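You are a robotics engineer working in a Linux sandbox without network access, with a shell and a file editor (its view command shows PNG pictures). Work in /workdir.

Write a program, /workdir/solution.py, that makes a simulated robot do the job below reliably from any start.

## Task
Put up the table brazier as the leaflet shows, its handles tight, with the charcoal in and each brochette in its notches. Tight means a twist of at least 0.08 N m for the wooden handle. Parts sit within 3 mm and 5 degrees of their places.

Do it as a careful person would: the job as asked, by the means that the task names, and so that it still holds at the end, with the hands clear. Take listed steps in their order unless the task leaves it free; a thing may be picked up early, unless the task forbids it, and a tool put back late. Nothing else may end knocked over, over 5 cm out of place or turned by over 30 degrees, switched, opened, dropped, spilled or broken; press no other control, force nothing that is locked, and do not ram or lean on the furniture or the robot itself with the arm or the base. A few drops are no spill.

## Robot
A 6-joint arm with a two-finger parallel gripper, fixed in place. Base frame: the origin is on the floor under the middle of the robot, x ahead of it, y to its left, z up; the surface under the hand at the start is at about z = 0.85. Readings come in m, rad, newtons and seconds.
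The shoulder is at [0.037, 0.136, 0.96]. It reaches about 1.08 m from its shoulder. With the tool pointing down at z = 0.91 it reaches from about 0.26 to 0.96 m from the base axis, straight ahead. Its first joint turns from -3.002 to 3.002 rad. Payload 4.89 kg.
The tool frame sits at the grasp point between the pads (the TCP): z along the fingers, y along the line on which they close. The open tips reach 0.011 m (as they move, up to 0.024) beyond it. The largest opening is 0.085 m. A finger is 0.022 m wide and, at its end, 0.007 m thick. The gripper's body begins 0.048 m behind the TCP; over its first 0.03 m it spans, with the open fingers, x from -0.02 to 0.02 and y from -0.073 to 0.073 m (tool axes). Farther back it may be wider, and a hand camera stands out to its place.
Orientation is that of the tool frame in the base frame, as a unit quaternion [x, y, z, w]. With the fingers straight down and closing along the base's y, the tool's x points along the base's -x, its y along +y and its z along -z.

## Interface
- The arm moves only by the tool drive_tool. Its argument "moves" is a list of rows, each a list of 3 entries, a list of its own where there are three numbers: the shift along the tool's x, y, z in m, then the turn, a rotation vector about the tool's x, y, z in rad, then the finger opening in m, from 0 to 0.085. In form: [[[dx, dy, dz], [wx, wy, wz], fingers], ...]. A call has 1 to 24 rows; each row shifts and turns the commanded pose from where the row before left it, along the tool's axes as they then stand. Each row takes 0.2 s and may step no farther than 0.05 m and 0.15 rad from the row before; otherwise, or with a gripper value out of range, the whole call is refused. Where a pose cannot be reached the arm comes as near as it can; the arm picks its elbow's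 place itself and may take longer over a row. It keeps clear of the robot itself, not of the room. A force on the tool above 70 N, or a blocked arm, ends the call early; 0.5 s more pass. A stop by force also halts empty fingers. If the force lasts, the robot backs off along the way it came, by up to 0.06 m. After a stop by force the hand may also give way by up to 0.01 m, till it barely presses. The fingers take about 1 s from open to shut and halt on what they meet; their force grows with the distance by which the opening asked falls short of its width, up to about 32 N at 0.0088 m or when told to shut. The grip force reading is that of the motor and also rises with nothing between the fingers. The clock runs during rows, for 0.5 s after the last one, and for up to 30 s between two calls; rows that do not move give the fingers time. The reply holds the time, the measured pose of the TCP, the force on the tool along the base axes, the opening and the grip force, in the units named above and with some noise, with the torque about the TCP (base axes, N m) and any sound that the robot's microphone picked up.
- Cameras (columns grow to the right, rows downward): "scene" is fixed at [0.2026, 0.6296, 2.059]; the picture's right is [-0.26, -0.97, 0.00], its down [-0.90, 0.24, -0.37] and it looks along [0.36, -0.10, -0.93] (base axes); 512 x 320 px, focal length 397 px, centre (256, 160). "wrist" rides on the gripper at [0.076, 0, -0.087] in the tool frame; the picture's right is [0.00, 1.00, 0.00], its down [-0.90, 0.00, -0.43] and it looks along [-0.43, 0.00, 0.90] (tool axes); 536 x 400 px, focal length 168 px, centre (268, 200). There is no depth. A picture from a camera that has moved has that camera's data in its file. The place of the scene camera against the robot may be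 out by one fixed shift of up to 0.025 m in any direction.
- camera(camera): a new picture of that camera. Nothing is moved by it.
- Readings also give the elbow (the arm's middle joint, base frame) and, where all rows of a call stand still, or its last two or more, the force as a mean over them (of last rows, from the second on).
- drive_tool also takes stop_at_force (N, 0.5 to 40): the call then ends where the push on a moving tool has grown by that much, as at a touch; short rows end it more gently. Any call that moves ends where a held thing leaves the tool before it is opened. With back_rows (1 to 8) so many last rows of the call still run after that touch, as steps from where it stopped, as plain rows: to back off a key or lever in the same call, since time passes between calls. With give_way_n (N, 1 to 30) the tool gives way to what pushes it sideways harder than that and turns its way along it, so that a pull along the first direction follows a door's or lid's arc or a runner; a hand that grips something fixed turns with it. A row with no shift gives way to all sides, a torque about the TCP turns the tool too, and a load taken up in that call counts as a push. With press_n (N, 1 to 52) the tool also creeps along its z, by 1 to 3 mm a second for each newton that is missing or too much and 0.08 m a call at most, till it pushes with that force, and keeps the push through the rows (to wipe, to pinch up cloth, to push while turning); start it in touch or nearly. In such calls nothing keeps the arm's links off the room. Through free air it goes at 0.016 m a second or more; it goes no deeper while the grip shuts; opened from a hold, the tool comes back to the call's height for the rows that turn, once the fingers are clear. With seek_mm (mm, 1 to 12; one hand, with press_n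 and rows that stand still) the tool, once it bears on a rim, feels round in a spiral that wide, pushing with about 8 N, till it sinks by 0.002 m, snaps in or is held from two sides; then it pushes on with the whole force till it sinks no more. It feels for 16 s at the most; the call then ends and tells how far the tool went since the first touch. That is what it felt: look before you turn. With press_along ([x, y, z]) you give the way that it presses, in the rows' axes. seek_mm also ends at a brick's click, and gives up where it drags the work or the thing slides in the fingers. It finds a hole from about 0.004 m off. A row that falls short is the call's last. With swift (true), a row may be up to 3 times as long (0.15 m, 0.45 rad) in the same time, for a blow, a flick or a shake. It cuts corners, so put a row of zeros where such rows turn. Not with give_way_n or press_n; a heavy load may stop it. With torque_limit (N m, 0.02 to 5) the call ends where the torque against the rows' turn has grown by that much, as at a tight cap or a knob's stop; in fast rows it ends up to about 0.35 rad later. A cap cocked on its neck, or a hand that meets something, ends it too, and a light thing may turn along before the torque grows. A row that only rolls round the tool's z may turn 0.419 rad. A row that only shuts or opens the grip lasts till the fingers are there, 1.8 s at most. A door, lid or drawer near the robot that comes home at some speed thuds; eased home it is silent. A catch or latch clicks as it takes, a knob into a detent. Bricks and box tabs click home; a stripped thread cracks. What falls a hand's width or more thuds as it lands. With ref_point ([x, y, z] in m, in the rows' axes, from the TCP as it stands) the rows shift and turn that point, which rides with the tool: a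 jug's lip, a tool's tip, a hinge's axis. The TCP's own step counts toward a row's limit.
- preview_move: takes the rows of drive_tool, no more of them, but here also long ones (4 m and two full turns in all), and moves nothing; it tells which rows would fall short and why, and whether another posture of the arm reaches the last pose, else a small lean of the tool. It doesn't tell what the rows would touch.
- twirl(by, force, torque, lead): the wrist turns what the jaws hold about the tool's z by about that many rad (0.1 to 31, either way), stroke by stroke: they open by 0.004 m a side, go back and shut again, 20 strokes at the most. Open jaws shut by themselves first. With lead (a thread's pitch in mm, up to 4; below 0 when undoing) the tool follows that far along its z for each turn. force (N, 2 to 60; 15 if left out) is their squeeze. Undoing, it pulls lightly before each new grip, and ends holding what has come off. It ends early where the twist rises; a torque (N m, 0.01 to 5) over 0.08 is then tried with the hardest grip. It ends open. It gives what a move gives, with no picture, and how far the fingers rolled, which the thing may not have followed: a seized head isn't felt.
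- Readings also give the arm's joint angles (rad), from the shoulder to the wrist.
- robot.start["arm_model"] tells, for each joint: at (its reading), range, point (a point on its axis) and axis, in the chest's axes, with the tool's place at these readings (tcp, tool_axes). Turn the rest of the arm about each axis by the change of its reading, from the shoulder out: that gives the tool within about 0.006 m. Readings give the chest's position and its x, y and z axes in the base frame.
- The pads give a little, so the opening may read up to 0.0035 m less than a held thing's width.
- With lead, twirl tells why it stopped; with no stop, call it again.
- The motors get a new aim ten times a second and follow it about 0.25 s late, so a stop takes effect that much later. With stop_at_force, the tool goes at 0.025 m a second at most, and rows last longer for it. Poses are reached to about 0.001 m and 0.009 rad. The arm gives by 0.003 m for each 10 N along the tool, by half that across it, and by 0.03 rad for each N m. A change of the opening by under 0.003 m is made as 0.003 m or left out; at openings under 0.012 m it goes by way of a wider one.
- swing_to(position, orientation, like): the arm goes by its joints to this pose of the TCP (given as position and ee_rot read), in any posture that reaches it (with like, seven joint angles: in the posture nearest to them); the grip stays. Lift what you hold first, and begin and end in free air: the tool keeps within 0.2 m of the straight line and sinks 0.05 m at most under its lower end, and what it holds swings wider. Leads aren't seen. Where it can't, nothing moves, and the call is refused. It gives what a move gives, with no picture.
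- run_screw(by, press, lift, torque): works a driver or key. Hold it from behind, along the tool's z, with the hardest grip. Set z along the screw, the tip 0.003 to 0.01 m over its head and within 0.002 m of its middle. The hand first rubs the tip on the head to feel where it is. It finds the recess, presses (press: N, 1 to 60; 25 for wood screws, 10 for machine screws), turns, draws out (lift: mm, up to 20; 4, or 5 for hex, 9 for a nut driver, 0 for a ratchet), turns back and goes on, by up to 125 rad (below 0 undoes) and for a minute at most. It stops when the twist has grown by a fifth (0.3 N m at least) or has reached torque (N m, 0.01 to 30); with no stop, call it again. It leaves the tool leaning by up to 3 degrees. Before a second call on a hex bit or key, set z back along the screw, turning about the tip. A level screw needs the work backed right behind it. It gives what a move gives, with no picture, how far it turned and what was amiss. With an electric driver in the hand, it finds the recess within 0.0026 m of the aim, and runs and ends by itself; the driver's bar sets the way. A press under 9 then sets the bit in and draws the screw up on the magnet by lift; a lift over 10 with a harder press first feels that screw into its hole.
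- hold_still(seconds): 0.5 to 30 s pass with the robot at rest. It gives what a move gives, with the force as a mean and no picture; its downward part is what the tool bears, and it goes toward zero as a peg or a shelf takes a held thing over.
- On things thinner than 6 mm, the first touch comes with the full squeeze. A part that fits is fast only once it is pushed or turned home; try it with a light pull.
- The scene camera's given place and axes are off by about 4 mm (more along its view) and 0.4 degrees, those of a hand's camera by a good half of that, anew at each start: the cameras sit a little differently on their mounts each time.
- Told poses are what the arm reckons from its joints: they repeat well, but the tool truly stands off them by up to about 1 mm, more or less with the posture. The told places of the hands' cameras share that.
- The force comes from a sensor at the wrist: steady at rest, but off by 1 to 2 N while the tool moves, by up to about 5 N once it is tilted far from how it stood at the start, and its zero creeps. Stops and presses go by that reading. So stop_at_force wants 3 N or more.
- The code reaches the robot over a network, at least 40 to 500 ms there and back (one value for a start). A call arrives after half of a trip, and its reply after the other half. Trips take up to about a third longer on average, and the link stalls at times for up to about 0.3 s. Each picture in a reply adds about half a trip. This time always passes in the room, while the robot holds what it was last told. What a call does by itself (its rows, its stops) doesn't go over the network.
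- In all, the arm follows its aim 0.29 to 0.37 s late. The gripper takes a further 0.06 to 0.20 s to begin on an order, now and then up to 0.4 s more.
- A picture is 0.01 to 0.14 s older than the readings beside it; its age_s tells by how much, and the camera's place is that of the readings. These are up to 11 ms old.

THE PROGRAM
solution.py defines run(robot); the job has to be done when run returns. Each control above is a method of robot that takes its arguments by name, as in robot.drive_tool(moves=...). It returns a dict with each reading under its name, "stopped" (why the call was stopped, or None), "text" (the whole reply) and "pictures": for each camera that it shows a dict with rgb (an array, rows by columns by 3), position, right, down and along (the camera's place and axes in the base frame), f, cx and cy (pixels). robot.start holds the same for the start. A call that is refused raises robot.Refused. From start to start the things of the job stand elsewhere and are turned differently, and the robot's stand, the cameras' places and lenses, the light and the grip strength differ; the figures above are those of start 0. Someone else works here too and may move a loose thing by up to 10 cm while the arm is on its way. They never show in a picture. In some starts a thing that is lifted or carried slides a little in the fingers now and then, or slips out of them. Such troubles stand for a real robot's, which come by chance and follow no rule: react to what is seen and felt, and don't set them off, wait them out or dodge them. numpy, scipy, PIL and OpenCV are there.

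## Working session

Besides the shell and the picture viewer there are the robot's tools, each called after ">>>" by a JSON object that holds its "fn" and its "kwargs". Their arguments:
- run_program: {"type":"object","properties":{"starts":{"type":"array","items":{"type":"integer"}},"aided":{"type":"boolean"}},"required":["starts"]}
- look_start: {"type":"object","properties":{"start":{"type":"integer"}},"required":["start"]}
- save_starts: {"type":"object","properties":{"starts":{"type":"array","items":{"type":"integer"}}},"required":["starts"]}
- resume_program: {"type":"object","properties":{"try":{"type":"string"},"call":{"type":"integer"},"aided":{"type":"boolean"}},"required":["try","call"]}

Start 0 reads:
t: 0.0
position: [0.4021, 0.193, 1.2112]
ee_rot: [-0.001, 1.0, -0.001, 0.0]
ft_force: [0.0, 0.0, 0.0]
wrist_torque: [0.0, 0.0, 0.0]
width: 0.0853
finger_force: 0.0
joint angles: [0.166, -0.271, 0.0, 1.627, 1.356, 1.573, 0.164]
elbow: [-0.053, -0.0119, 1.37]
chest position: [0.0001, -0.0, 0.9598]
chest axes: [[1.0, 0.0, 0.0], [0.0, 1.0, 0.0], [0.0, 0.0, 1.0]]
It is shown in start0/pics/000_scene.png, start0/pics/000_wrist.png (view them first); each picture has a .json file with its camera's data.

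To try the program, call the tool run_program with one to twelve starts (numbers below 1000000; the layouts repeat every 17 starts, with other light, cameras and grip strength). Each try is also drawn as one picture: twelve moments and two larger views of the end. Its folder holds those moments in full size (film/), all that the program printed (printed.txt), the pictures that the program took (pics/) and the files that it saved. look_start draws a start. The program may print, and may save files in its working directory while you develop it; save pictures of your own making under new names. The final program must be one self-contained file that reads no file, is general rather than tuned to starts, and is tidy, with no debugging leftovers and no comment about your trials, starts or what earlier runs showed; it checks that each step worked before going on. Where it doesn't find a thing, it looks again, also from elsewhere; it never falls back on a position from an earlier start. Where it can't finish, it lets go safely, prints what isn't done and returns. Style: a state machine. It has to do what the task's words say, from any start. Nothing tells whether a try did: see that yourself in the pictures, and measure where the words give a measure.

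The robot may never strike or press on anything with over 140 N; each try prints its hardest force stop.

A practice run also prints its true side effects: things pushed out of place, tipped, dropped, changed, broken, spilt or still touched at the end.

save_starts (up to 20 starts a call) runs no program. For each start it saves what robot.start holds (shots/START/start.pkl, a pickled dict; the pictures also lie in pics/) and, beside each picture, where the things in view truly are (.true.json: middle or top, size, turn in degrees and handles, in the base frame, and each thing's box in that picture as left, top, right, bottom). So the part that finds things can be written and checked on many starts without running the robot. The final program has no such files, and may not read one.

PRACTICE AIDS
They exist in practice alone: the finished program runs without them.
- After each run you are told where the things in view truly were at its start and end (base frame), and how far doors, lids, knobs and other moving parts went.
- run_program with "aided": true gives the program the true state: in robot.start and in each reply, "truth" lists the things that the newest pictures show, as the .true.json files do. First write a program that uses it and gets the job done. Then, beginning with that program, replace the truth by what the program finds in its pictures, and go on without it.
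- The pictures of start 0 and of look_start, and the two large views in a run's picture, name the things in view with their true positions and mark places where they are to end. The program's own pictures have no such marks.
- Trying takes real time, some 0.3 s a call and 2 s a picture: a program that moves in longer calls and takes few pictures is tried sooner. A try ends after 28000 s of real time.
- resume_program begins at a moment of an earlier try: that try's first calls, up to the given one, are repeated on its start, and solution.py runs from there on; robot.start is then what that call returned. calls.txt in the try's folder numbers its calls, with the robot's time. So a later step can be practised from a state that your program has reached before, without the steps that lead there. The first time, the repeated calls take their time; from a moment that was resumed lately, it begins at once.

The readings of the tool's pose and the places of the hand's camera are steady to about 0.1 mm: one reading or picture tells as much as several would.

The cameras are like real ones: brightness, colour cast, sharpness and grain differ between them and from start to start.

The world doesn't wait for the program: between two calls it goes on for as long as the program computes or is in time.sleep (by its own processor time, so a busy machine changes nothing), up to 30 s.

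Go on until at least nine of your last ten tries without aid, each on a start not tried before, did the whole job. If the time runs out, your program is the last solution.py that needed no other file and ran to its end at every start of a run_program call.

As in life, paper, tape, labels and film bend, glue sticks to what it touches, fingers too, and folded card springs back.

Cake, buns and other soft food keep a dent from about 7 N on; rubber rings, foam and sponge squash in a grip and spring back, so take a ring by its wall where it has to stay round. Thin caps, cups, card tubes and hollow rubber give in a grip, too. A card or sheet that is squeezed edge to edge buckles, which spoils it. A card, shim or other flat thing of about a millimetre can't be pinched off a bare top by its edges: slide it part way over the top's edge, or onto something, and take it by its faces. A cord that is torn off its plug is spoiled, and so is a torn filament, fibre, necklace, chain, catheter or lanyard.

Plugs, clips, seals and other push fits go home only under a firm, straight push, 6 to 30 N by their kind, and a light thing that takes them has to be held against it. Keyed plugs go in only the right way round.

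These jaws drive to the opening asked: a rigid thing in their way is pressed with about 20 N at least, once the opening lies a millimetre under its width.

```bash
cd /workdir && ls -laR . | head -50 && cat start0/pics/*.json; nproc; free -g; python3 -c "import numpy, scipy, cv2, PIL; print(numpy.__version__, scipy.__version__, cv2.__version__, PIL.__version__)"; python3 --version
```

```text
.:
total 16
drwxr-xr-x  4 agent agent 4096 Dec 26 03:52 .
drwxr-xr-x 22 root  root  4096 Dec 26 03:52 ..
drwxr-xr-x  2 agent agent 4096 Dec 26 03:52 pics
drwxr-xr-x  3 agent agent 4096 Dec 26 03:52 start0

./pics:
total 8
drwxr-xr-x 2 agent agent 4096 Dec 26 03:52 .
drwxr-xr-x 4 agent agent 4096 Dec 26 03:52 ..

./start0:
total 12
drwxr-xr-x 3 agent agent 4096 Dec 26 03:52 .
drwxr-xr-x 4 agent agent 4096 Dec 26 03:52 ..
drwxr-xr-x 2 agent agent 4096 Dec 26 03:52 pics

./start0/pics:
total 664
drwxr-xr-x 2 agent agent   4096 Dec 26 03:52 .
drwxr-xr-x 3 agent agent   4096 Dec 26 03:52 ..
-rw-r--r-- 1 agent agent    198 Jan  1  1970 000_scene.json
-rw-r--r-- 1 agent agent 309996 Jan  1  1970 000_scene.png
-rw-r--r-- 1 agent agent    196 Jan  1  1970 000_wrist.json
-rw-r--r-- 1 agent agent 349220 Jan  1  1970 000_wrist.png
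{"position": [0.2026, 0.6296, 2.059], "right": [-0.2578, -0.9662, 0.0], "down": [-0.8966, 0.2392, -0.3728], "along": [0.3602, -0.0961, -0.9279], "f": 396.9, "cx": 256.0, "cy": 160.0, "age_s": 0.053}{"position": [0.3258, 0.193, 1.2993], "right": [-0.0028, 1.0, -0.0018], "down": [0.9024, 0.0033, 0.4309], "along": [0.4309, -0.0003, -0.9024], "f": 168.0, "cx": 268.0, "cy": 200.0, "age_s": 0.043}2
               total        used        free      shared  buff/cache   available
Mem:               3           0           3           0           0           3
Swap:              0           0           0
2.3.5 1.16.1 4.12.0 12.3.0
Python 3.13.15
```

View /workdir/start0/pics/000_scene.png

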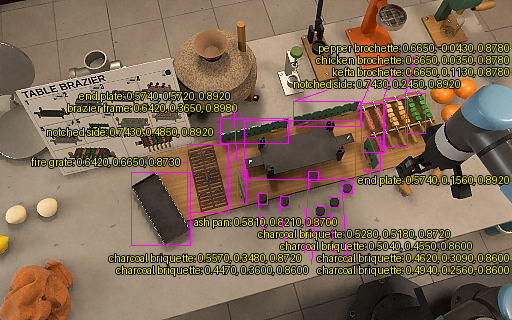

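View /workdir/start0/pics/000_wrist.png

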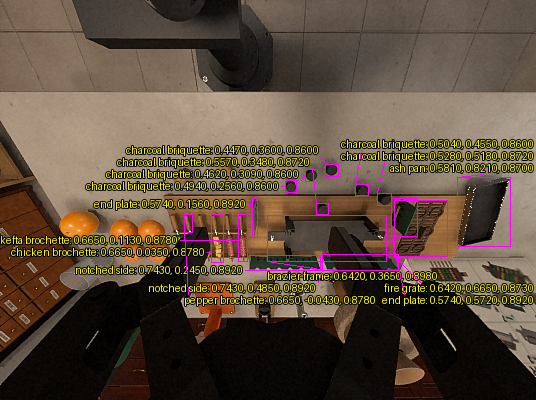

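>>> {"fn": "save_starts", "kwargs": {"starts": [0,1,2,3,4,5,6,7,8,9,10,11,12,13,14,15,16]}}

```text
shots/0: start.pkl, pics/000_scene.true.json, pics/000_wrist.true.json
shots/1: start.pkl, pics/000_scene.true.json, pics/000_wrist.true.json
shots/2: start.pkl, pics/000_scene.true.json, pics/000_wrist.true.json
shots/3: start.pkl, pics/000_scene.true.json, pics/000_wrist.true.json
shots/4: start.pkl, pics/000_scene.true.json, pics/000_wrist.true.json
shots/5: start.pkl, pics/000_scene.true.json, pics/000_wrist.true.json
shots/6: start.pkl, pics/000_scene.true.json, pics/000_wrist.true.json
shots/7: start.pkl, pics/000_scene.true.json, pics/000_wrist.true.json
shots/8: start.pkl, pics/000_scene.true.json, pics/000_wrist.true.json
shots/9: start.pkl, pics/000_scene.true.json, pics/000_wrist.true.json
shots/10: start.pkl, pics/000_scene.true.json, pics/000_wrist.true.json
shots/11: start.pkl, pics/000_scene.true.json, pics/000_wrist.true.json
shots/12: start.pkl, pics/000_scene.true.json, pics/000_wrist.true.json
shots/13: start.pkl, pics/000_scene.true.json, pics/000_wrist.true.json
shots/14: start.pkl, pics/000_scene.true.json, pics/000_wrist.true.json
shots/15: start.pkl, pics/000_scene.true.json, pics/000_wrist.true.json
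shots/16: start.pkl, pics/000_scene.true.json, pics/000_wrist.true.json
```

>>> {"fn": "look_start", "kwargs": {"start": 1}}

```text
t: 0.0
position: [0.5525, 0.092, 1.2122]
ee_rot: [-0.001, 1.0, -0.001, 0.001]
ft_force: [0.0, 0.0, 0.0]
wrist_torque: [0.0, 0.0, 0.0]
width: 0.0852
finger_force: 0.1
joint angles: [-0.086, -0.009, 0.0, 1.401, 1.395, 1.573, -0.087]
elbow: [0.0567, 0.0071, 1.3847]
chest position: [0.0, 0.0001, 0.96]
chest axes: [[1.0, 0.0004, 0.0], [-0.0004, 1.0, 0.0], [0.0, 0.0, 1.0]]
pictures: runs/002_start1/pics/000_scene.png, runs/002_start1/pics/000_wrist.png
```

```bash
cd /workdir && ls -R shots/0 runs; cat shots/0/pics/000_scene.true.json; echo; python3 -c "
import pickle
d=pickle.load(open('shots/0/start.pkl','rb'))
for k,v in d.items():
    if k=='pictures':
        for c,p in v.items(): print(c,{a:(b.shape if hasattr(b,'shape') else b) for a,b in p.items()})
    else: print(k,v)
"
```

```text
runs:
002_start1

runs/002_start1:
pics

runs/002_start1/pics:
000_scene.json
000_scene.png
000_wrist.json
000_wrist.png

shots/0:
pics
start.pkl

shots/0/pics:
000_scene.json
000_scene.png
000_scene.true.json
000_wrist.json
000_wrist.png
000_wrist.true.json
{"time_s": 0.0, "things": [{"name": "brazier frame", "centre": [0.642, 0.365, 0.898], "size": [0.352, 0.112, 0.072], "yaw": -90.0, "tilt": 0, "foot_top_z": [0.862, 0.934], "box": [244, 120, 355, 179]}, {"name": "ash pan", "centre": [0.581, 0.821, 0.87], "size": [0.21, 0.085, 0.016], "yaw": -162.0, "tilt": 0, "foot_top_z": [0.862, 0.878], "box": [131, 172, 190, 245]}, {"name": "fire grate", "centre": [0.642, 0.665, 0.873], "size": [0.21, 0.085, 0.022], "yaw": 0.0, "tilt": 0, "foot_top_z": [0.862, 0.884], "box": [187, 144, 228, 212]}, {"name": "charcoal briquette", "centre": [0.528, 0.518, 0.872], "size":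 [0.028, 0.028, 0.021], "yaw": 165.0, "tilt": 0, "foot_top_z": [0.862, 0.883], "box": [258, 193, 267, 204]}, {"name": "charcoal briquette", "centre": [0.504, 0.455, 0.86], "size": [0.028, 0.028, 0.021], "yaw": -61.0, "tilt": 0, "foot_top_z": [0.85, 0.871], "box": [280, 196, 289, 207]}, {"name": "charcoal briquette", "centre": [0.462, 0.309, 0.86], "size": [0.028, 0.028, 0.021], "yaw": 17.0, "tilt": 0, "foot_top_z": [0.85, 0.871], "box": [329, 197, 339, 207]}, {"name": "charcoal briquette", "centre": [0.494, 0.256, 0.86], "size": [0.028, 0.028, 0.021], "yaw": -150.0, "tilt": 0, "foot_top_z": [0.85, 0.871], "box": [342, 183, 352, 193]}, {"name": "charcoal briquette", "centre": [0.557, 0.348, 0.872], "size": [0.028, 0.028, 0.021], "yaw": 170.0, "tilt": 0, "foot_top_z": [0.862, 0.883], "box": [308, 171, 318, 181]}, {"name": "charcoal briquette", "centre": [0.447, 0.36, 0.86], "size": [0.028, 0.028, 0.021], "yaw": 160.0, "tilt": 0, "foot_top_z": [0.85, 0.871], "box": [315, 206, 325, 216]}, {"name": "end plate", "centre": [0.574, 0.572, 0.892], "size": [0.089, 0.003, 0.06], "yaw": 0.0, "tilt": 2, "foot_top_z": [0.862, 0.922], "box": [237, 170, 246, 203]}, {"name": "notched side", "centre": [0.743, 0.485, 0.892], "size": [0.219, 0.003, 0.06], "yaw": -90.0, "tilt": 2, "foot_top_z": [0.862, 0.922], "box": [220, 118, 288, 143]}, {"name": "end plate", "centre": [0.574, 0.156, 0.892], "size": [0.089, 0.003, 0.06], "yaw": 0.0, "tilt": 2, "foot_top_z": [0.862, 0.922], "box": [363, 137, 380, 170]}, {"name": "notched side", "centre": [0.743, 0.245, 0.892], "size": [0.219, 0.003, 0.06], "yaw": -90.0, "tilt": 2, "foot_top_z": [0.862, 0.922], "box": [293, 101, 360, 126]}, {"name": "kefta brochette", "centre": [0.665, 0.113, 0.878], "size": [0.021, 0.181, 0.021], "yaw": -90.0, "tilt": 0, "foot_top_z":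 [0.867, 0.888], "box": [361, 103, 384, 152]}, {"name": "chicken brochette", "centre": [0.665, 0.035, 0.878], "size": [0.021, 0.181, 0.021], "yaw": -90.0, "tilt": 0, "foot_top_z": [0.867, 0.888], "box": [383, 98, 407, 147]}, {"name": "pepper brochette", "centre": [0.665, -0.043, 0.878], "size": [0.021, 0.181, 0.021], "yaw": -90.0, "tilt": 0, "foot_top_z": [0.867, 0.888], "box": [405, 93, 425, 133]}]}
stopped None
text t: 0.0
position: [0.4021, 0.193, 1.2112]
ee_rot: [-0.001, 1.0, -0.001, 0.0]
ft_force: [0.0, 0.0, 0.0]
wrist_torque: [0.0, 0.0, 0.0]
width: 0.0853
finger_force: 0.0
joint angles: [0.166, -0.271, 0.0, 1.627, 1.356, 1.573, 0.164]
elbow: [-0.053, -0.0119, 1.37]
chest position: [0.0001, -0.0, 0.9598]
chest axes: [[1.0, 0.0, 0.0], [0.0, 1.0, 0.0], [0.0, 0.0, 1.0]]
t 0.0
position [0.4021, 0.193, 1.2112]
ee_rot [-0.001, 1.0, -0.001, 0.0]
ft_force [0.0, 0.0, 0.0]
wrist_torque [0.0, 0.0, 0.0]
width 0.0853
finger_force 0.0
joint angles [0.166, -0.271, 0.0, 1.627, 1.356, 1.573, 0.164]
elbow [-0.053, -0.0119, 1.37]
chest position [0.0001, -0.0, 0.9598]
chest axes [[1.0, 0.0, 0.0], [0.0, 1.0, 0.0], [0.0, 0.0, 1.0]]
scene {'position': (3,), 'right': (3,), 'down': (3,), 'along': (3,), 'f': 396.9, 'cx': 256.0, 'cy': 160.0, 'age_s': 0.053, 'rgb': (320, 512, 3)}
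wrist {'position': (3,), 'right': (3,), 'down': (3,), 'along': (3,), 'f': 168.0, 'cx': 268.0, 'cy': 200.0, 'age_s': 0.043, 'rgb': (400, 536, 3)}
arm_model {'at': [0.16633, -0.2707, 0.0, 1.6263, 1.35542, 1.57184, 0.16406], 'range': [[-2.96706, 2.96706], [-1.65806, 1.95477], [0.0, 0.0], [0.03491, 2.86234], [-1.15192, 4.76475], [-2.96706, 2.96706], [-3.05433, 3.05433]], 'point': [[0.06, 0.0, 0.0], [0.0372, 0.1361, 0.0], [0.0372, 0.1361, 0.0], [-0.0533, -0.0119, 0.4095], [0.3244, 0.0515, 0.4933], [0.3034, 0.1767, 0.4933], [0.402, 0.1932, 0.3933]], 'axis': [[0.0, 0.0, 1.0], [-0.1655, 0.9862, 0.0], [0.0, 0.0, 0.0], [-0.1655, 0.9862, 0.0], [0.1655, -0.9862, 0.0], [-0.9862, -0.1655, 0.0001], [0.0001, -0.001, -1.0]], 'slides': [False, False, False, False, False, False, False], 'tcp': [0.402, 0.193, 0.2512], 'tool_axes': [[-1.0, -0.0022, -0.0001], [-0.0022, 1.0, -0.001], [0.0001, -0.001, -1.0]]}
```

View /workdir/runs/002_start1/pics/000_scene.png

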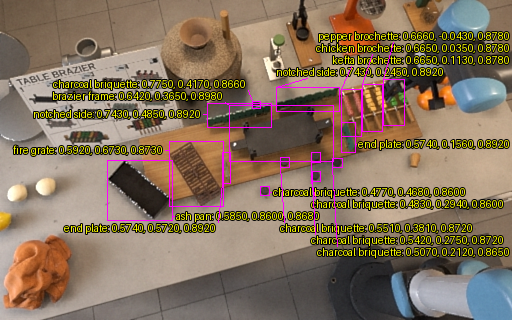

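```bash
cd /workdir && mkdir -p v && python3 -c "
from PIL import Image
im=Image.open('shots/0/pics/000_scene.png'); print(im.size)
im.resize((1536,960),Image.LANCZOS).save('v/s0.png')
im.crop((10,50,200,190)).resize((1330,980),Image.LANCZOS).save('v/s0_leaf.png')
im=Image.open('shots/0/pics/000_wrist.png'); print(im.size)
im.resize((1608,1200),Image.LANCZOS).save('v/w0.png')
"
python3 - <<'E'
import json
for s in range(17):
    d=json.load(open(f'/workdir/shots/{s}/pics/000_scene.true.json'))
    print('---',s)
    for t in d['things']:
        if s<3 or t['name'] not in('charcoal briquette',):
            print('  ',t['name'],t['centre'],t['yaw'],t['tilt'],t['size'] if s<1 else '', {k:v for k,v in t.items() if k not in ('name','centre','size','yaw','tilt','foot_top_z','box')})
E
```

```text
(512, 320)
(536, 400)
--- 0
   brazier frame [0.642, 0.365, 0.898] -90.0 0 [0.352, 0.112, 0.072] {}
   ash pan [0.581, 0.821, 0.87] -162.0 0 [0.21, 0.085, 0.016] {}
   fire grate [0.642, 0.665, 0.873] 0.0 0 [0.21, 0.085, 0.022] {}
   charcoal briquette [0.528, 0.518, 0.872] 165.0 0 [0.028, 0.028, 0.021] {}
   charcoal briquette [0.504, 0.455, 0.86] -61.0 0 [0.028, 0.028, 0.021] {}
   charcoal briquette [0.462, 0.309, 0.86] 17.0 0 [0.028, 0.028, 0.021] {}
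   charcoal briquette [0.494, 0.256, 0.86] -150.0 0 [0.028, 0.028, 0.021] {}
   charcoal briquette [0.557, 0.348, 0.872] 170.0 0 [0.028, 0.028, 0.021] {}
   charcoal briquette [0.447, 0.36, 0.86] 160.0 0 [0.028, 0.028, 0.021] {}
   end plate [0.574, 0.572, 0.892] 0.0 2 [0.089, 0.003, 0.06] {}
   notched side [0.743, 0.485, 0.892] -90.0 2 [0.219, 0.003, 0.06] {}
   end plate [0.574, 0.156, 0.892] 0.0 2 [0.089, 0.003, 0.06] {}
   notched side [0.743, 0.245, 0.892] -90.0 2 [0.219, 0.003, 0.06] {}
   kefta brochette [0.665, 0.113, 0.878] -90.0 0 [0.021, 0.181, 0.021] {}
   chicken brochette [0.665, 0.035, 0.878] -90.0 0 [0.021, 0.181, 0.021] {}
   pepper brochette [0.665, -0.043, 0.878] -90.0 0 [0.021, 0.181, 0.021] {}
--- 1
   brazier frame [0.642, 0.365, 0.898] -90.0 0  {}
   ash pan [0.585, 0.86, 0.868] 36.0 6  {}
   fire grate [0.592, 0.673, 0.873] 19.0 0  {}
   charcoal briquette [0.775, 0.417, 0.866] 170.0 34  {}
   charcoal briquette [0.477, 0.468, 0.86] -135.0 0  {}
   charcoal briquette [0.483, 0.294, 0.86] -95.0 0  {}
   charcoal briquette [0.551, 0.381, 0.872] 127.0 0  {}
   charcoal briquette [0.542, 0.275, 0.872] -90.0 0  {}
   charcoal briquette [0.507, 0.212, 0.865] -77.0 32  {}
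   end plate [0.574, 0.572, 0.892] 0.0 2  {}
   notched side [0.743, 0.485, 0.892] -90.0 2  {}
   end plate [0.574, 0.156, 0.892] 0.0 2  {}
   notched side [0.743, 0.245, 0.892] -90.0 2  {}
   kefta brochette [0.665, 0.113, 0.878] -90.0 0  {}
   chicken brochette [0.665, 0.035, 0.878] -90.0 0  {}
   pepper brochette [0.666, -0.043, 0.878] -90.0 0  {}
--- 2
   brazier frame [0.692, 0.415, 0.898] -90.0 0  {}
   ash pan [0.613, 0.887, 0.87] 114.0 6  {}
   fire grate [0.692, 0.715, 0.873] 0.0 0  {}
   charcoal briquette [0.555, 0.572, 0.864] 89.0 90  {}
   charcoal briquette [0.542, 0.456, 0.86] -28.0 0  {}
   charcoal briquette [0.498, 0.309, 0.86] -178.0 0  {}
   charcoal briquette [0.505, 0.354, 0.86] -14.0 0  {}
   charcoal briquette [0.578, 0.288, 0.872] 122.0 0  {}
   charcoal briquette [0.54, 0.399, 0.86] -173.0 0  {}
   end plate [0.624, 0.622, 0.892] 0.0 2  {}
   notched side [0.793, 0.535, 0.892] -90.0 2  {}
   end plate [0.624, 0.206, 0.892] 0.0 2  {}
   notched side [0.793, 0.295, 0.892] -90.0 2  {}
   kefta brochette [0.715, 0.163, 0.878] -90.0 0  {}
   chicken brochette [0.715, 0.085, 0.878] -90.0 0  {}
   pepper brochette [0.715, 0.007, 0.878] -90.0 0  {}
--- 3
   brazier frame [0.742, 0.365, 0.898] -90.0 0  {}
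   ash pan [0.671, 0.777, 0.87] 174.0 0  {}
   fire grate [0.742, 0.665, 0.873] 0.0 0  {}
   end plate [0.674, 0.572, 0.892] 0.0 2  {}
   notched side [0.843, 0.485, 0.892] -90.0 2  {}
   end plate [0.674, 0.156, 0.892] 0.0 2  {}
   notched side [0.843, 0.245, 0.892] -90.0 2  {}
   kefta brochette [0.765, 0.113, 0.878] -90.0 0  {}
   chicken brochette [0.765, 0.035, 0.878] -90.0 0  {}
   pepper brochette [0.765, -0.043, 0.878] -90.0 0  {}
--- 4
   brazier frame [0.792, 0.365, 0.898] -90.0 0  {}
   ash pan [0.734, 0.83, 0.87] -168.0 0  {}
   fire grate [0.702, 0.674, 0.873] 7.0 0  {}
   end plate [0.724, 0.572, 0.892] 0.0 2  {}
   notched side [0.893, 0.485, 0.892] -90.0 2  {}
   end plate [0.724, 0.156, 0.892] 0.0 2  {}
   notched side [0.893, 0.245, 0.892] -90.0 2  {}
   kefta brochette [0.815, 0.113, 0.878] -90.0 0  {}
   chicken brochette [0.815, 0.035, 0.878] -90.0 0  {}
   pepper brochette [0.815, -0.043, 0.878] -90.0 0  {}
--- 5
   brazier frame [0.692, 0.315, 0.898] -90.0 0  {}
   ash pan [0.675, 0.816, 0.867] 26.0 6  {}
   fire grate [0.692, 0.615, 0.873] 0.0 0  {}
   end plate [0.624, 0.522, 0.892] 0.0 2  {}
   notched side [0.793, 0.435, 0.892] -90.0 2  {}
   end plate [0.624, 0.106, 0.892] 0.0 2  {}
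   notched side [0.793, 0.195, 0.892] -90.0 2  {}
   kefta brochette [0.715, 0.063, 0.878] -90.0 0  {}
   chicken brochette [0.716, -0.015, 0.878] -90.0 0  {}
   pepper brochette [0.716, -0.093, 0.878] -90.0 0  {}
--- 6
   brazier frame [0.592, 0.315, 0.898] -90.0 0  {}
   ash pan [0.58, 0.783, 0.87] 115.0 0  {}
   fire grate [0.525, 0.598, 0.873] 171.0 0  {}
   end plate [0.524, 0.522, 0.892] 0.0 2  {}
   notched side [0.693, 0.435, 0.892] -90.0 2  {}
   end plate [0.524, 0.106, 0.892] 0.0 2  {}
   notched side [0.693, 0.195, 0.892] -90.0 2  {}
   kefta brochette [0.615, 0.063, 0.878] -90.0 0  {}
   chicken brochette [0.616, -0.015, 0.878] -90.0 0  {}
   pepper brochette [0.616, -0.093, 0.878] -90.0 0  {}
--- 7
   brazier frame [0.692, 0.365, 0.898] -90.0 0  {}
   ash pan [0.661, 0.836, 0.87] 146.0 7  {}
   fire grate [0.692, 0.665, 0.873] 0.0 0  {}
   end plate [0.624, 0.572, 0.892] 0.0 2  {}
   notched side [0.793, 0.485, 0.892] -90.0 2  {}
   end plate [0.624, 0.156, 0.892] 0.0 2  {}
   notched side [0.793, 0.245, 0.892] -90.0 2  {}
   kefta brochette [0.715, 0.113, 0.878] -90.0 0  {}
   chicken brochette [0.715, 0.035, 0.878] -90.0 0  {}
   pepper brochette [0.715, -0.043, 0.878] -90.0 0  {}
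--- 8
   brazier frame [0.592, 0.465, 0.898] -90.0 0  {}
   ash pan [0.532, 0.911, 0.87] -6.0 0  {}
   fire grate [0.514, 0.767, 0.873] -179.0 0  {}
   end plate [0.524, 0.672, 0.892] 0.0 2  {}
   notched side [0.693, 0.585, 0.892] -90.0 2  {}
   end plate [0.524, 0.256, 0.892] 0.0 2  {}
   notched side [0.693, 0.345, 0.892] -90.0 2  {}
   kefta brochette [0.615, 0.213, 0.878] -90.0 0  {}
   chicken brochette [0.615, 0.135, 0.878] -90.0 0  {}
   pepper brochette [0.615, 0.057, 0.878] -90.0 0  {}
--- 9
   brazier frame [0.742, 0.365, 0.898] -90.0 0  {}
   ash pan [0.687, 0.849, 0.869] -57.0 6  {}
   fire grate [0.714, 0.674, 0.873] -178.0 0  {}
   end plate [0.674, 0.572, 0.892] 0.0 2  {}
   notched side [0.843, 0.485, 0.892] -90.0 2  {}
   end plate [0.674, 0.156, 0.892] 0.0 2  {}
   notched side [0.843, 0.245, 0.892] -90.0 2  {}
   kefta brochette [0.765, 0.113, 0.878] -90.0 0  {}
   chicken brochette [0.765, 0.035, 0.878] -90.0 0  {}
   pepper brochette [0.765, -0.043, 0.878] -90.0 0  {}
--- 10
   brazier frame [0.692, 0.365, 0.898] -90.0 0  {}
   ash pan [0.697, 0.864, 0.868] 98.0 5  {}
   fire grate [0.652, 0.667, 0.873] -3.0 0  {}
   end plate [0.624, 0.572, 0.892] 0.0 2  {}
   notched side [0.793, 0.485, 0.892] -90.0 2  {}
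   end plate [0.624, 0.156, 0.892] 0.0 2  {}
   notched side [0.793, 0.245, 0.892] -90.0 2  {}
   kefta brochette [0.715, 0.113, 0.878] -90.0 0  {}
   chicken brochette [0.715, 0.035, 0.878] -90.0 0  {}
   pepper brochette [0.716, -0.043, 0.878] -90.0 0  {}
--- 11
   brazier frame [0.592, 0.315, 0.898] -90.0 0  {}
   ash pan [0.592, 0.73, 0.87] 0.0 0  {}
   fire grate [0.592, 0.615, 0.873] 0.0 0  {}
   end plate [0.524, 0.522, 0.892] 0.0 2  {}
   notched side [0.693, 0.435, 0.892] -90.0 2  {}
   end plate [0.524, 0.106, 0.892] 0.0 2  {}
   notched side [0.693, 0.195, 0.892] -90.0 2  {}
   kefta brochette [0.615, 0.063, 0.878] -90.0 0  {}
   chicken brochette [0.615, -0.015, 0.878] -90.0 0  {}
   pepper brochette [0.615, -0.093, 0.878] -90.0 0  {}
--- 12
   brazier frame [0.692, 0.365, 0.898] -90.0 0  {}
   ash pan [0.666, 0.831, 0.87] 12.0 0  {}
   fire grate [0.692, 0.665, 0.873] 0.0 0  {}
   end plate [0.624, 0.572, 0.892] 0.0 2  {}
   notched side [0.793, 0.485, 0.892] -90.0 2  {}
   end plate [0.624, 0.156, 0.892] 0.0 2  {}
   notched side [0.793, 0.245, 0.892] -90.0 2  {}
   kefta brochette [0.715, 0.113, 0.878] -90.0 0  {}
   chicken brochette [0.715, 0.035, 0.878] -90.0 0  {}
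   pepper brochette [0.716, -0.043, 0.878] -90.0 0  {}
--- 13
   brazier frame [0.742, 0.365, 0.898] -90.0 0  {}
   ash pan [0.703, 0.84, 0.869] -39.0 7  {}
   fire grate [0.742, 0.665, 0.873] 0.0 0  {}
   end plate [0.674, 0.572, 0.892] 0.0 2  {}
   notched side [0.843, 0.485, 0.892] -90.0 2  {}
   end plate [0.674, 0.156, 0.892] 0.0 2  {}
   notched side [0.843, 0.245, 0.892] -90.0 2  {}
   kefta brochette [0.765, 0.113, 0.878] -90.0 0  {}
   chicken brochette [0.765, 0.035, 0.878] -90.0 0  {}
   pepper brochette [0.766, -0.043, 0.878] -90.0 0  {}
--- 14
   brazier frame [0.592, 0.315, 0.898] -90.0 0  {}
   ash pan [0.592, 0.73, 0.87] 0.0 0  {}
   fire grate [0.592, 0.615, 0.873] 0.0 0  {}
   end plate [0.524, 0.522, 0.892] 0.0 2  {}
   notched side [0.693, 0.435, 0.892] -90.0 2  {}
   end plate [0.524, 0.106, 0.892] 0.0 2  {}
   notched side [0.693, 0.195, 0.892] -90.0 2  {}
   kefta brochette [0.615, 0.063, 0.878] -90.0 0  {}
   chicken brochette [0.616, -0.015, 0.878] -90.0 0  {}
   pepper brochette [0.616, -0.093, 0.878] -90.0 0  {}
--- 15
   brazier frame [0.642, 0.415, 0.898] -90.0 0  {}
   ash pan [0.561, 0.888, 0.869] 179.0 15  {}
   fire grate [0.642, 0.715, 0.873] 0.0 0  {}
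   end plate [0.574, 0.622, 0.892] 0.0 2  {}
   notched side [0.743, 0.535, 0.892] -90.0 2  {}
   end plate [0.574, 0.206, 0.892] 0.0 2  {}
   notched side [0.743, 0.295, 0.892] -90.0 2  {}
   kefta brochette [0.665, 0.163, 0.878] -90.0 0  {}
   chicken brochette [0.665, 0.085, 0.878] -90.0 0  {}
   pepper brochette [0.665, 0.007, 0.878] -90.0 0  {}
--- 16
   brazier frame [0.742, 0.365, 0.898] -90.0 0  {}
   ash pan [0.721, 0.844, 0.869] 50.0 6  {}
   fire grate [0.742, 0.665, 0.873] 0.0 0  {}
   end plate [0.674, 0.572, 0.892] 0.0 2  {}
   notched side [0.843, 0.485, 0.892] -90.0 2  {}
   end plate [0.674, 0.156, 0.892] 0.0 2  {}
   notched side [0.843, 0.245, 0.892] -90.0 2  {}
   kefta brochette [0.765, 0.113, 0.878] -90.0 0  {}
   chicken brochette [0.765, 0.035, 0.878] -90.0 0  {}
   pepper brochette [0.765, -0.043, 0.878] -90.0 0  {}
```

View /workdir/v/s0.png

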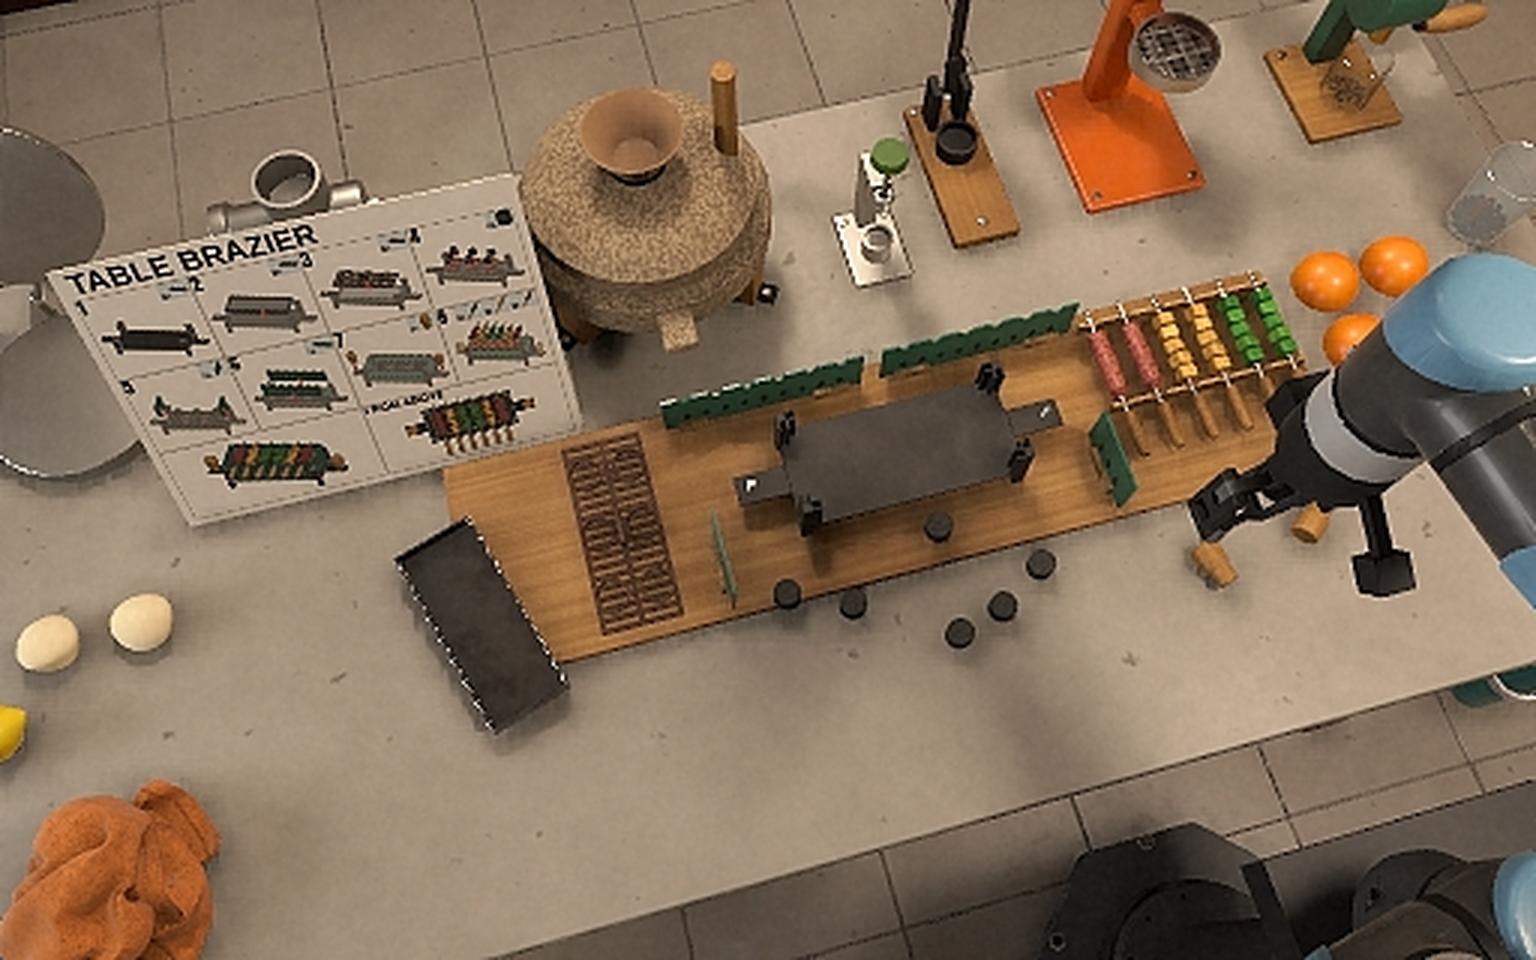

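View /workdir/v/s0_leaf.png

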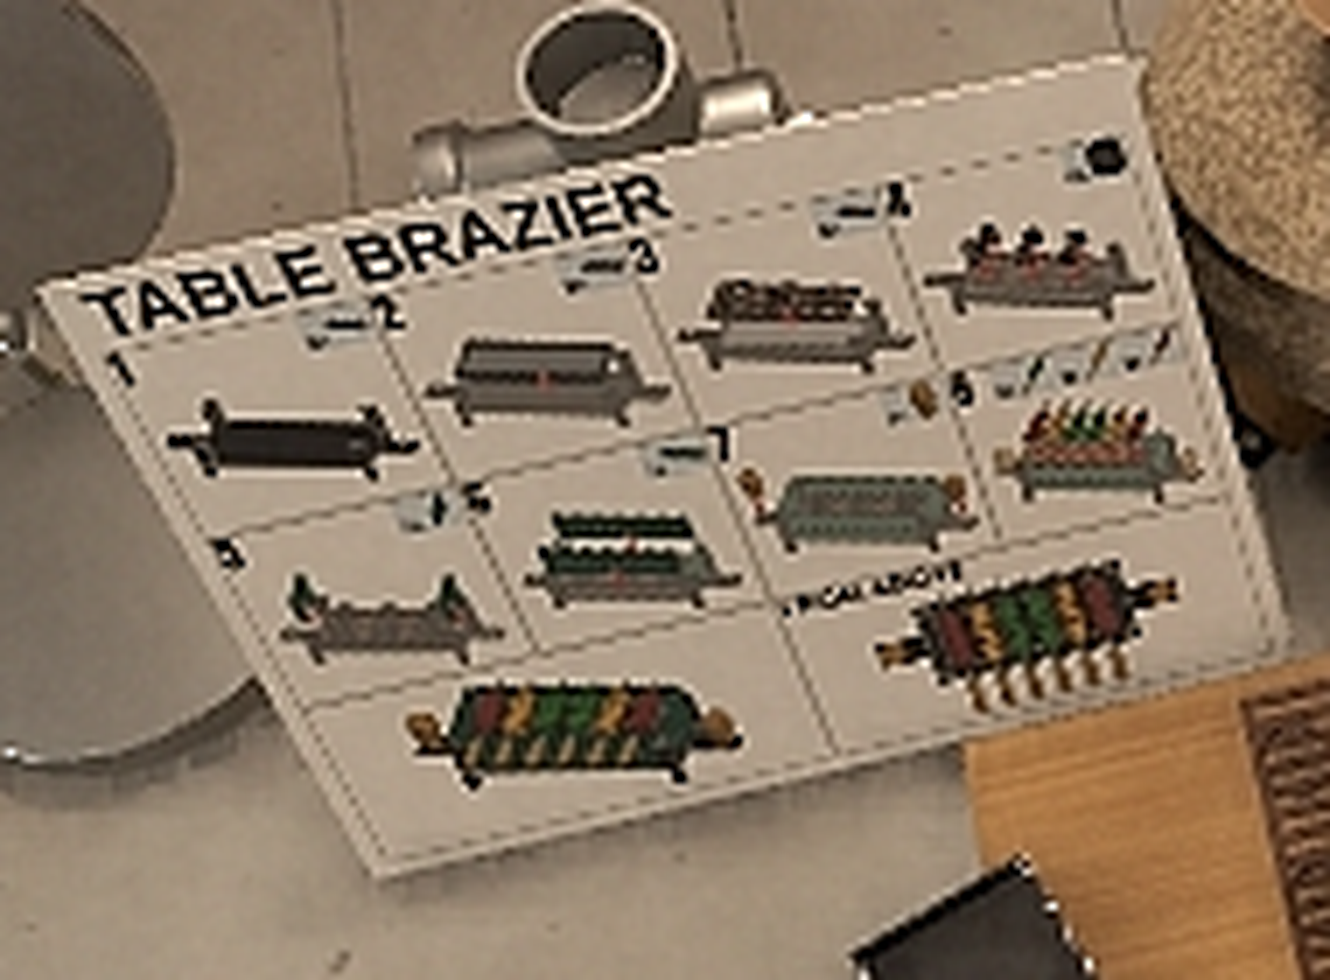

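```bash
cd /workdir && python3 -c "
from PIL import Image, ImageDraw
for g,ss in enumerate([range(1,7),range(7,13),range(13,17)]):
    M=Image.new('RGB',(2*896,3*560))
    for i,s in enumerate(ss):
        im=Image.open(f'shots/{s}/pics/000_scene.png').resize((896,560),Image.LANCZOS)
        ImageDraw.Draw(im).text((5,5),str(s),fill='yellow')
        M.paste(im,((i%2)*896,(i//2)*560))
    M.save(f'v/m{g}.png')
"
python3 - <<'E'
import json,pickle
for s in range(17):
    d=pickle.load(open(f'/workdir/shots/{s}/start.pkl','rb'))
    p=d['pictures']
    print(s,d['position'],d['ee_rot'],p['scene']['position'],p['scene']['along'],p['scene']['f'],p['wrist']['f'],p['wrist']['rgb'].shape,d['arm_model']['point'][0])
    d=json.load(open(f'/workdir/shots/{s}/pics/000_scene.true.json'))
    d2=json.load(open(f'/workdir/shots/{s}/pics/000_wrist.true.json'))
    print('   ',sorted(set(t['name'] for t in d['things']+d2['things'])))
    print('   ',[(t['centre'],t['tilt']) for t in d['things'] if 'char' in t['name']])
E
```

```text
0 [0.4021, 0.193, 1.2112] [-0.001, 1.0, -0.001, 0.0] [0.2026 0.6296 2.059 ] [ 0.3602 -0.0961 -0.9279] 396.9 168.0 (400, 536, 3) [0.06, 0.0, 0.0]
    ['ash pan', 'brazier frame', 'charcoal briquette', 'chicken brochette', 'end plate', 'fire grate', 'kefta brochette', 'notched side', 'pepper brochette']
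    [([0.528, 0.518, 0.872], 0), ([0.504, 0.455, 0.86], 0), ([0.462, 0.309, 0.86], 0), ([0.494, 0.256, 0.86], 0), ([0.557, 0.348, 0.872], 0), ([0.447, 0.36, 0.86], 0)]
1 [0.5525, 0.092, 1.2122] [-0.001, 1.0, -0.001, 0.001] [0.2192 0.5698 2.0693] [ 0.295  -0.0802 -0.9521] 374.9 168.0 (400, 536, 3) [0.06, 0.0, 0.0]
    ['ash pan', 'brazier frame', 'charcoal briquette', 'chicken brochette', 'end plate', 'fire grate', 'kefta brochette', 'notched side', 'pepper brochette']
    [([0.775, 0.417, 0.866], 34), ([0.477, 0.468, 0.86], 0), ([0.483, 0.294, 0.86], 0), ([0.551, 0.381, 0.872], 0), ([0.542, 0.275, 0.872], 0), ([0.507, 0.212, 0.865], 32)]
2 [0.3251, 0.2115, 1.2321] [0.0, 1.0, 0.0, 0.0] [0.2462 0.2987 2.0491] [ 0.3727  0.1135 -0.921 ] 418.1 168.0 (400, 536, 3) [0.06, 0.0, 0.0]
    ['ash pan', 'brazier frame', 'charcoal briquette', 'chicken brochette', 'end plate', 'fire grate', 'kefta brochette', 'notched side', 'pepper brochette']
    [([0.555, 0.572, 0.864], 90), ([0.542, 0.456, 0.86], 0), ([0.498, 0.309, 0.86], 0), ([0.505, 0.354, 0.86], 0), ([0.578, 0.288, 0.872], 0), ([0.54, 0.399, 0.86], 0)]
3 [0.2666, 0.4221, 1.1377] [0.0, 1.0, 0.0, 0.0] [0.0594 1.5217 1.8858] [ 0.4658 -0.6583 -0.5913] 439.6 168.0 (400, 536, 3) [0.06, 0.0, 0.0]
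    ['ash pan', 'brazier frame', 'charcoal briquette', 'chicken brochette', 'end plate', 'fire grate', 'kefta brochette', 'notched side', 'pepper brochette']
    [([0.595, 0.531, 0.864], 90), ([0.572, 0.437, 0.86], 0), ([0.552, 0.314, 0.86], 0), ([0.581, 0.251, 0.86], 0), ([0.648, 0.368, 0.872], 0), ([0.591, 0.386, 0.86], 0)]
4 [0.4635, 0.1517, 1.1882] [0.0, 1.0, 0.0, 0.0] [0.3246 0.5706 2.0512] [ 0.3585 -0.0594 -0.9316] 390.9 168.0 (400, 536, 3) [0.06, 0.0, 0.0]
    ['ash pan', 'brazier frame', 'charcoal briquette', 'chicken brochette', 'end plate', 'fire grate', 'kefta brochette', 'notched side', 'pepper brochette']
    [([0.691, 0.529, 0.872], 0), ([0.653, 0.464, 0.864], 90), ([0.657, 0.395, 0.865], 32), ([0.704, 0.213, 0.872], 0), ([0.598, 0.231, 0.86], 0), ([0.637, 0.289, 0.86], 0)]
5 [0.5433, -0.14, 1.2151] [-0.001, 1.0, 0.0, 0.002] [0.288  0.4828 2.0718] [ 0.2995 -0.0612 -0.9521] 375.7 168.0 (400, 536, 3) [0.06, 0.0, 0.0]
    ['ash pan', 'brazier frame', 'charcoal briquette', 'chicken brochette', 'end plate', 'fire grate', 'kefta brochette', 'notched side', 'pepper brochette']
    [([0.588, 0.481, 0.872], 0), ([0.592, 0.405, 0.872], 0), ([0.514, 0.305, 0.86], 0), ([0.513, 0.172, 0.86], 0), ([0.551, 0.181, 0.864], 90), ([0.604, 0.335, 0.872], 0)]
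6 [0.287, 0.441, 1.2298] [-0.001, 1.0, 0.001, 0.0] [-0.1    -0.7281  1.8428] [ 0.4557  0.6418 -0.6168] 439.6 168.0 (400, 536, 3) [0.06, 0.0, 0.0]
    ['ash pan', 'brazier frame', 'charcoal briquette', 'chicken brochette', 'end plate', 'fire grate', 'kefta brochette', 'notched side', 'pepper brochette']
    [([0.739, 0.583, 0.864], 90), ([0.413, 0.42, 0.86], 0), ([0.488, 0.255, 0.872], 0), ([0.41, 0.168, 0.86], 0), ([0.409, 0.343, 0.86], 0), ([0.436, 0.24, 0.86], 0)]
7 [0.4363, 0.186, 1.1663] [0.0, 1.0, 0.0, 0.0] [0.0961 1.1713 1.7241] [ 0.5268 -0.5368 -0.659 ] 396.0 168.0 (400, 536, 3) [0.06, 0.0, 0.0]
    ['ash pan', 'brazier frame', 'charcoal briquette', 'chicken brochette', 'end plate', 'fire grate', 'kefta brochette', 'notched side', 'pepper brochette']
    [([0.598, 0.195, 0.872], 0), ([0.529, 0.449, 0.86], 0), ([0.557, 0.393, 0.865], 31), ([0.526, 0.314, 0.86], 0), ([0.605, 0.336, 0.872], 0), ([0.545, 0.241, 0.86], 0)]
8 [0.4766, 0.1867, 1.176] [0.0, 1.0, 0.0, 0.0] [0.0401 0.636  2.0451] [ 0.3884 -0.0642 -0.9193] 389.5 168.0 (400, 536, 3) [0.06, 0.0, 0.0]
    ['ash pan', 'brazier frame', 'charcoal briquette', 'chicken brochette', 'end plate', 'fire grate', 'kefta brochette', 'notched side', 'pepper brochette']
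    [([0.483, 0.631, 0.872], 0), ([0.415, 0.581, 0.86], 0), ([0.411, 0.412, 0.86], 0), ([0.492, 0.461, 0.872], 0), ([0.411, 0.357, 0.86], 0), ([0.496, 0.386, 0.872], 0)]
9 [0.3529, 0.4753, 1.1482] [0.0, 1.0, 0.0, 0.0] [0.3647 0.6802 2.067 ] [ 0.3107 -0.1749 -0.9343] 385.0 168.0 (400, 536, 3) [0.06, 0.0, 0.0]
    ['ash pan', 'brazier frame', 'charcoal briquette', 'chicken brochette', 'end plate', 'fire grate', 'kefta brochette', 'notched side', 'pepper brochette']
    [([0.649, 0.5, 0.872], 0), ([0.642, 0.455, 0.872], 0), ([0.603, 0.377, 0.864], 90), ([0.546, 0.39, 0.86], 0), ([0.557, 0.298, 0.86], 0), ([0.566, 0.224, 0.86], 0)]
10 [0.5413, -0.1465, 1.127] [0.0, 1.0, 0.0, 0.001] [0.2193 0.3045 2.0626] [ 0.3783  0.0665 -0.9233] 401.0 168.0 (400, 536, 3) [0.06, 0.0, 0.0]
    ['ash pan', 'brazier frame', 'charcoal briquette', 'chicken brochette', 'end plate', 'fire grate', 'kefta brochette', 'notched side', 'pepper brochette']
    [([0.559, 0.522, 0.866], 36), ([0.592, 0.455, 0.872], 0), ([0.544, 0.21, 0.864], 90), ([0.516, 0.309, 0.86], 0), ([0.495, 0.213, 0.86], 0), ([0.542, 0.372, 0.86], 0)]
11 [0.3748, 0.3775, 1.1411] [0.0, 1.0, 0.0, 0.0] [0.2891 1.1777 1.7886] [ 0.2658 -0.6251 -0.7339] 323.4 168.0 (400, 536, 3) [0.06, 0.0, 0.0]
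    ['ash pan', 'brazier frame', 'charcoal briquette', 'chicken brochette', 'end plate', 'fire grate', 'kefta brochette', 'notched side', 'pepper brochette']
    [([0.448, 0.488, 0.864], 90), ([0.437, 0.403, 0.86], 0), ([0.492, 0.345, 0.872], 0), ([0.477, 0.296, 0.872], 0), ([0.409, 0.26, 0.86], 0), ([0.409, 0.173, 0.86], 0)]
12 [0.4119, 0.2556, 1.1649] [0.0, 1.0, 0.001, 0.001] [0.2745 0.4248 2.085 ] [ 0.2842 -0.0066 -0.9587] 375.2 168.0 (400, 536, 3) [0.06, 0.0, 0.0]
    ['ash pan', 'brazier frame', 'charcoal briquette', 'chicken brochette', 'end plate', 'fire grate', 'kefta brochette', 'notched side', 'pepper brochette']
    [([0.592, 0.515, 0.872], 0), ([0.543, 0.478, 0.86], 0), ([0.592, 0.299, 0.872], 0), ([0.545, 0.36, 0.86], 0), ([0.507, 0.298, 0.86], 0), ([0.527, 0.219, 0.86], 0)]
13 [0.5377, -0.1601, 1.1956] [0.0, 1.0, -0.001, 0.002] [0.0416 1.0143 1.8142] [ 0.5668 -0.4213 -0.708 ] 393.0 168.0 (400, 536, 3) [0.06, 0.0, 0.0]
    ['ash pan', 'brazier frame', 'charcoal briquette', 'chicken brochette', 'end plate', 'fire grate', 'kefta brochette', 'notched side', 'pepper brochette']
    [([0.642, 0.515, 0.872], 0), ([0.567, 0.446, 0.86], 0), ([0.544, 0.375, 0.86], 0), ([0.553, 0.3, 0.86], 0), ([0.598, 0.38, 0.86], 0), ([0.629, 0.28, 0.872], 0)]
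14 [0.5135, -0.1574, 1.1565] [-0.001, 1.0, 0.0, 0.0] [0.1215 0.692  2.0512] [ 0.3867 -0.2212 -0.8953] 397.0 168.0 (400, 536, 3) [0.06, 0.0, 0.0]
    ['ash pan', 'brazier frame', 'charcoal briquette', 'chicken brochette', 'end plate', 'fire grate', 'kefta brochette', 'notched side', 'pepper brochette']
    [([0.492, 0.465, 0.872], 0), ([0.399, 0.422, 0.86], 0), ([0.44, 0.324, 0.86], 0), ([0.397, 0.267, 0.86], 0), ([0.507, 0.299, 0.872], 0), ([0.489, 0.206, 0.872], 0)]
15 [0.4818, 0.1284, 1.2266] [0.0, 1.0, 0.001, 0.0] [0.2315 0.4916 2.0842] [ 0.2653 -0.0176 -0.964 ] 367.9 168.0 (400, 536, 3) [0.06, 0.0, 0.0]
    ['ash pan', 'brazier frame', 'charcoal briquette', 'chicken brochette', 'end plate', 'fire grate', 'kefta brochette', 'notched side', 'pepper brochette']
    [([0.538, 0.577, 0.872], 0), ([0.489, 0.462, 0.86], 0), ([0.478, 0.375, 0.86], 0), ([0.536, 0.331, 0.872], 0), ([0.456, 0.269, 0.86], 0), ([0.542, 0.265, 0.872], 0)]
16 [0.5271, -0.1914, 1.1633] [0.0, 1.0, -0.001, 0.001] [0.3335 0.5184 2.1068] [ 0.2943 -0.0476 -0.9545] 387.4 168.0 (400, 536, 3) [0.06, 0.0, 0.0]
    ['ash pan', 'brazier frame', 'charcoal briquette', 'chicken brochette', 'end plate', 'fire grate', 'kefta brochette', 'notched side', 'pepper brochette']
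    [([0.642, 0.515, 0.872], 0), ([0.648, 0.469, 0.872], 0), ([0.574, 0.252, 0.86], 0), ([0.636, 0.391, 0.872], 0), ([0.581, 0.343, 0.86], 0), ([0.631, 0.278, 0.872], 0)]
```

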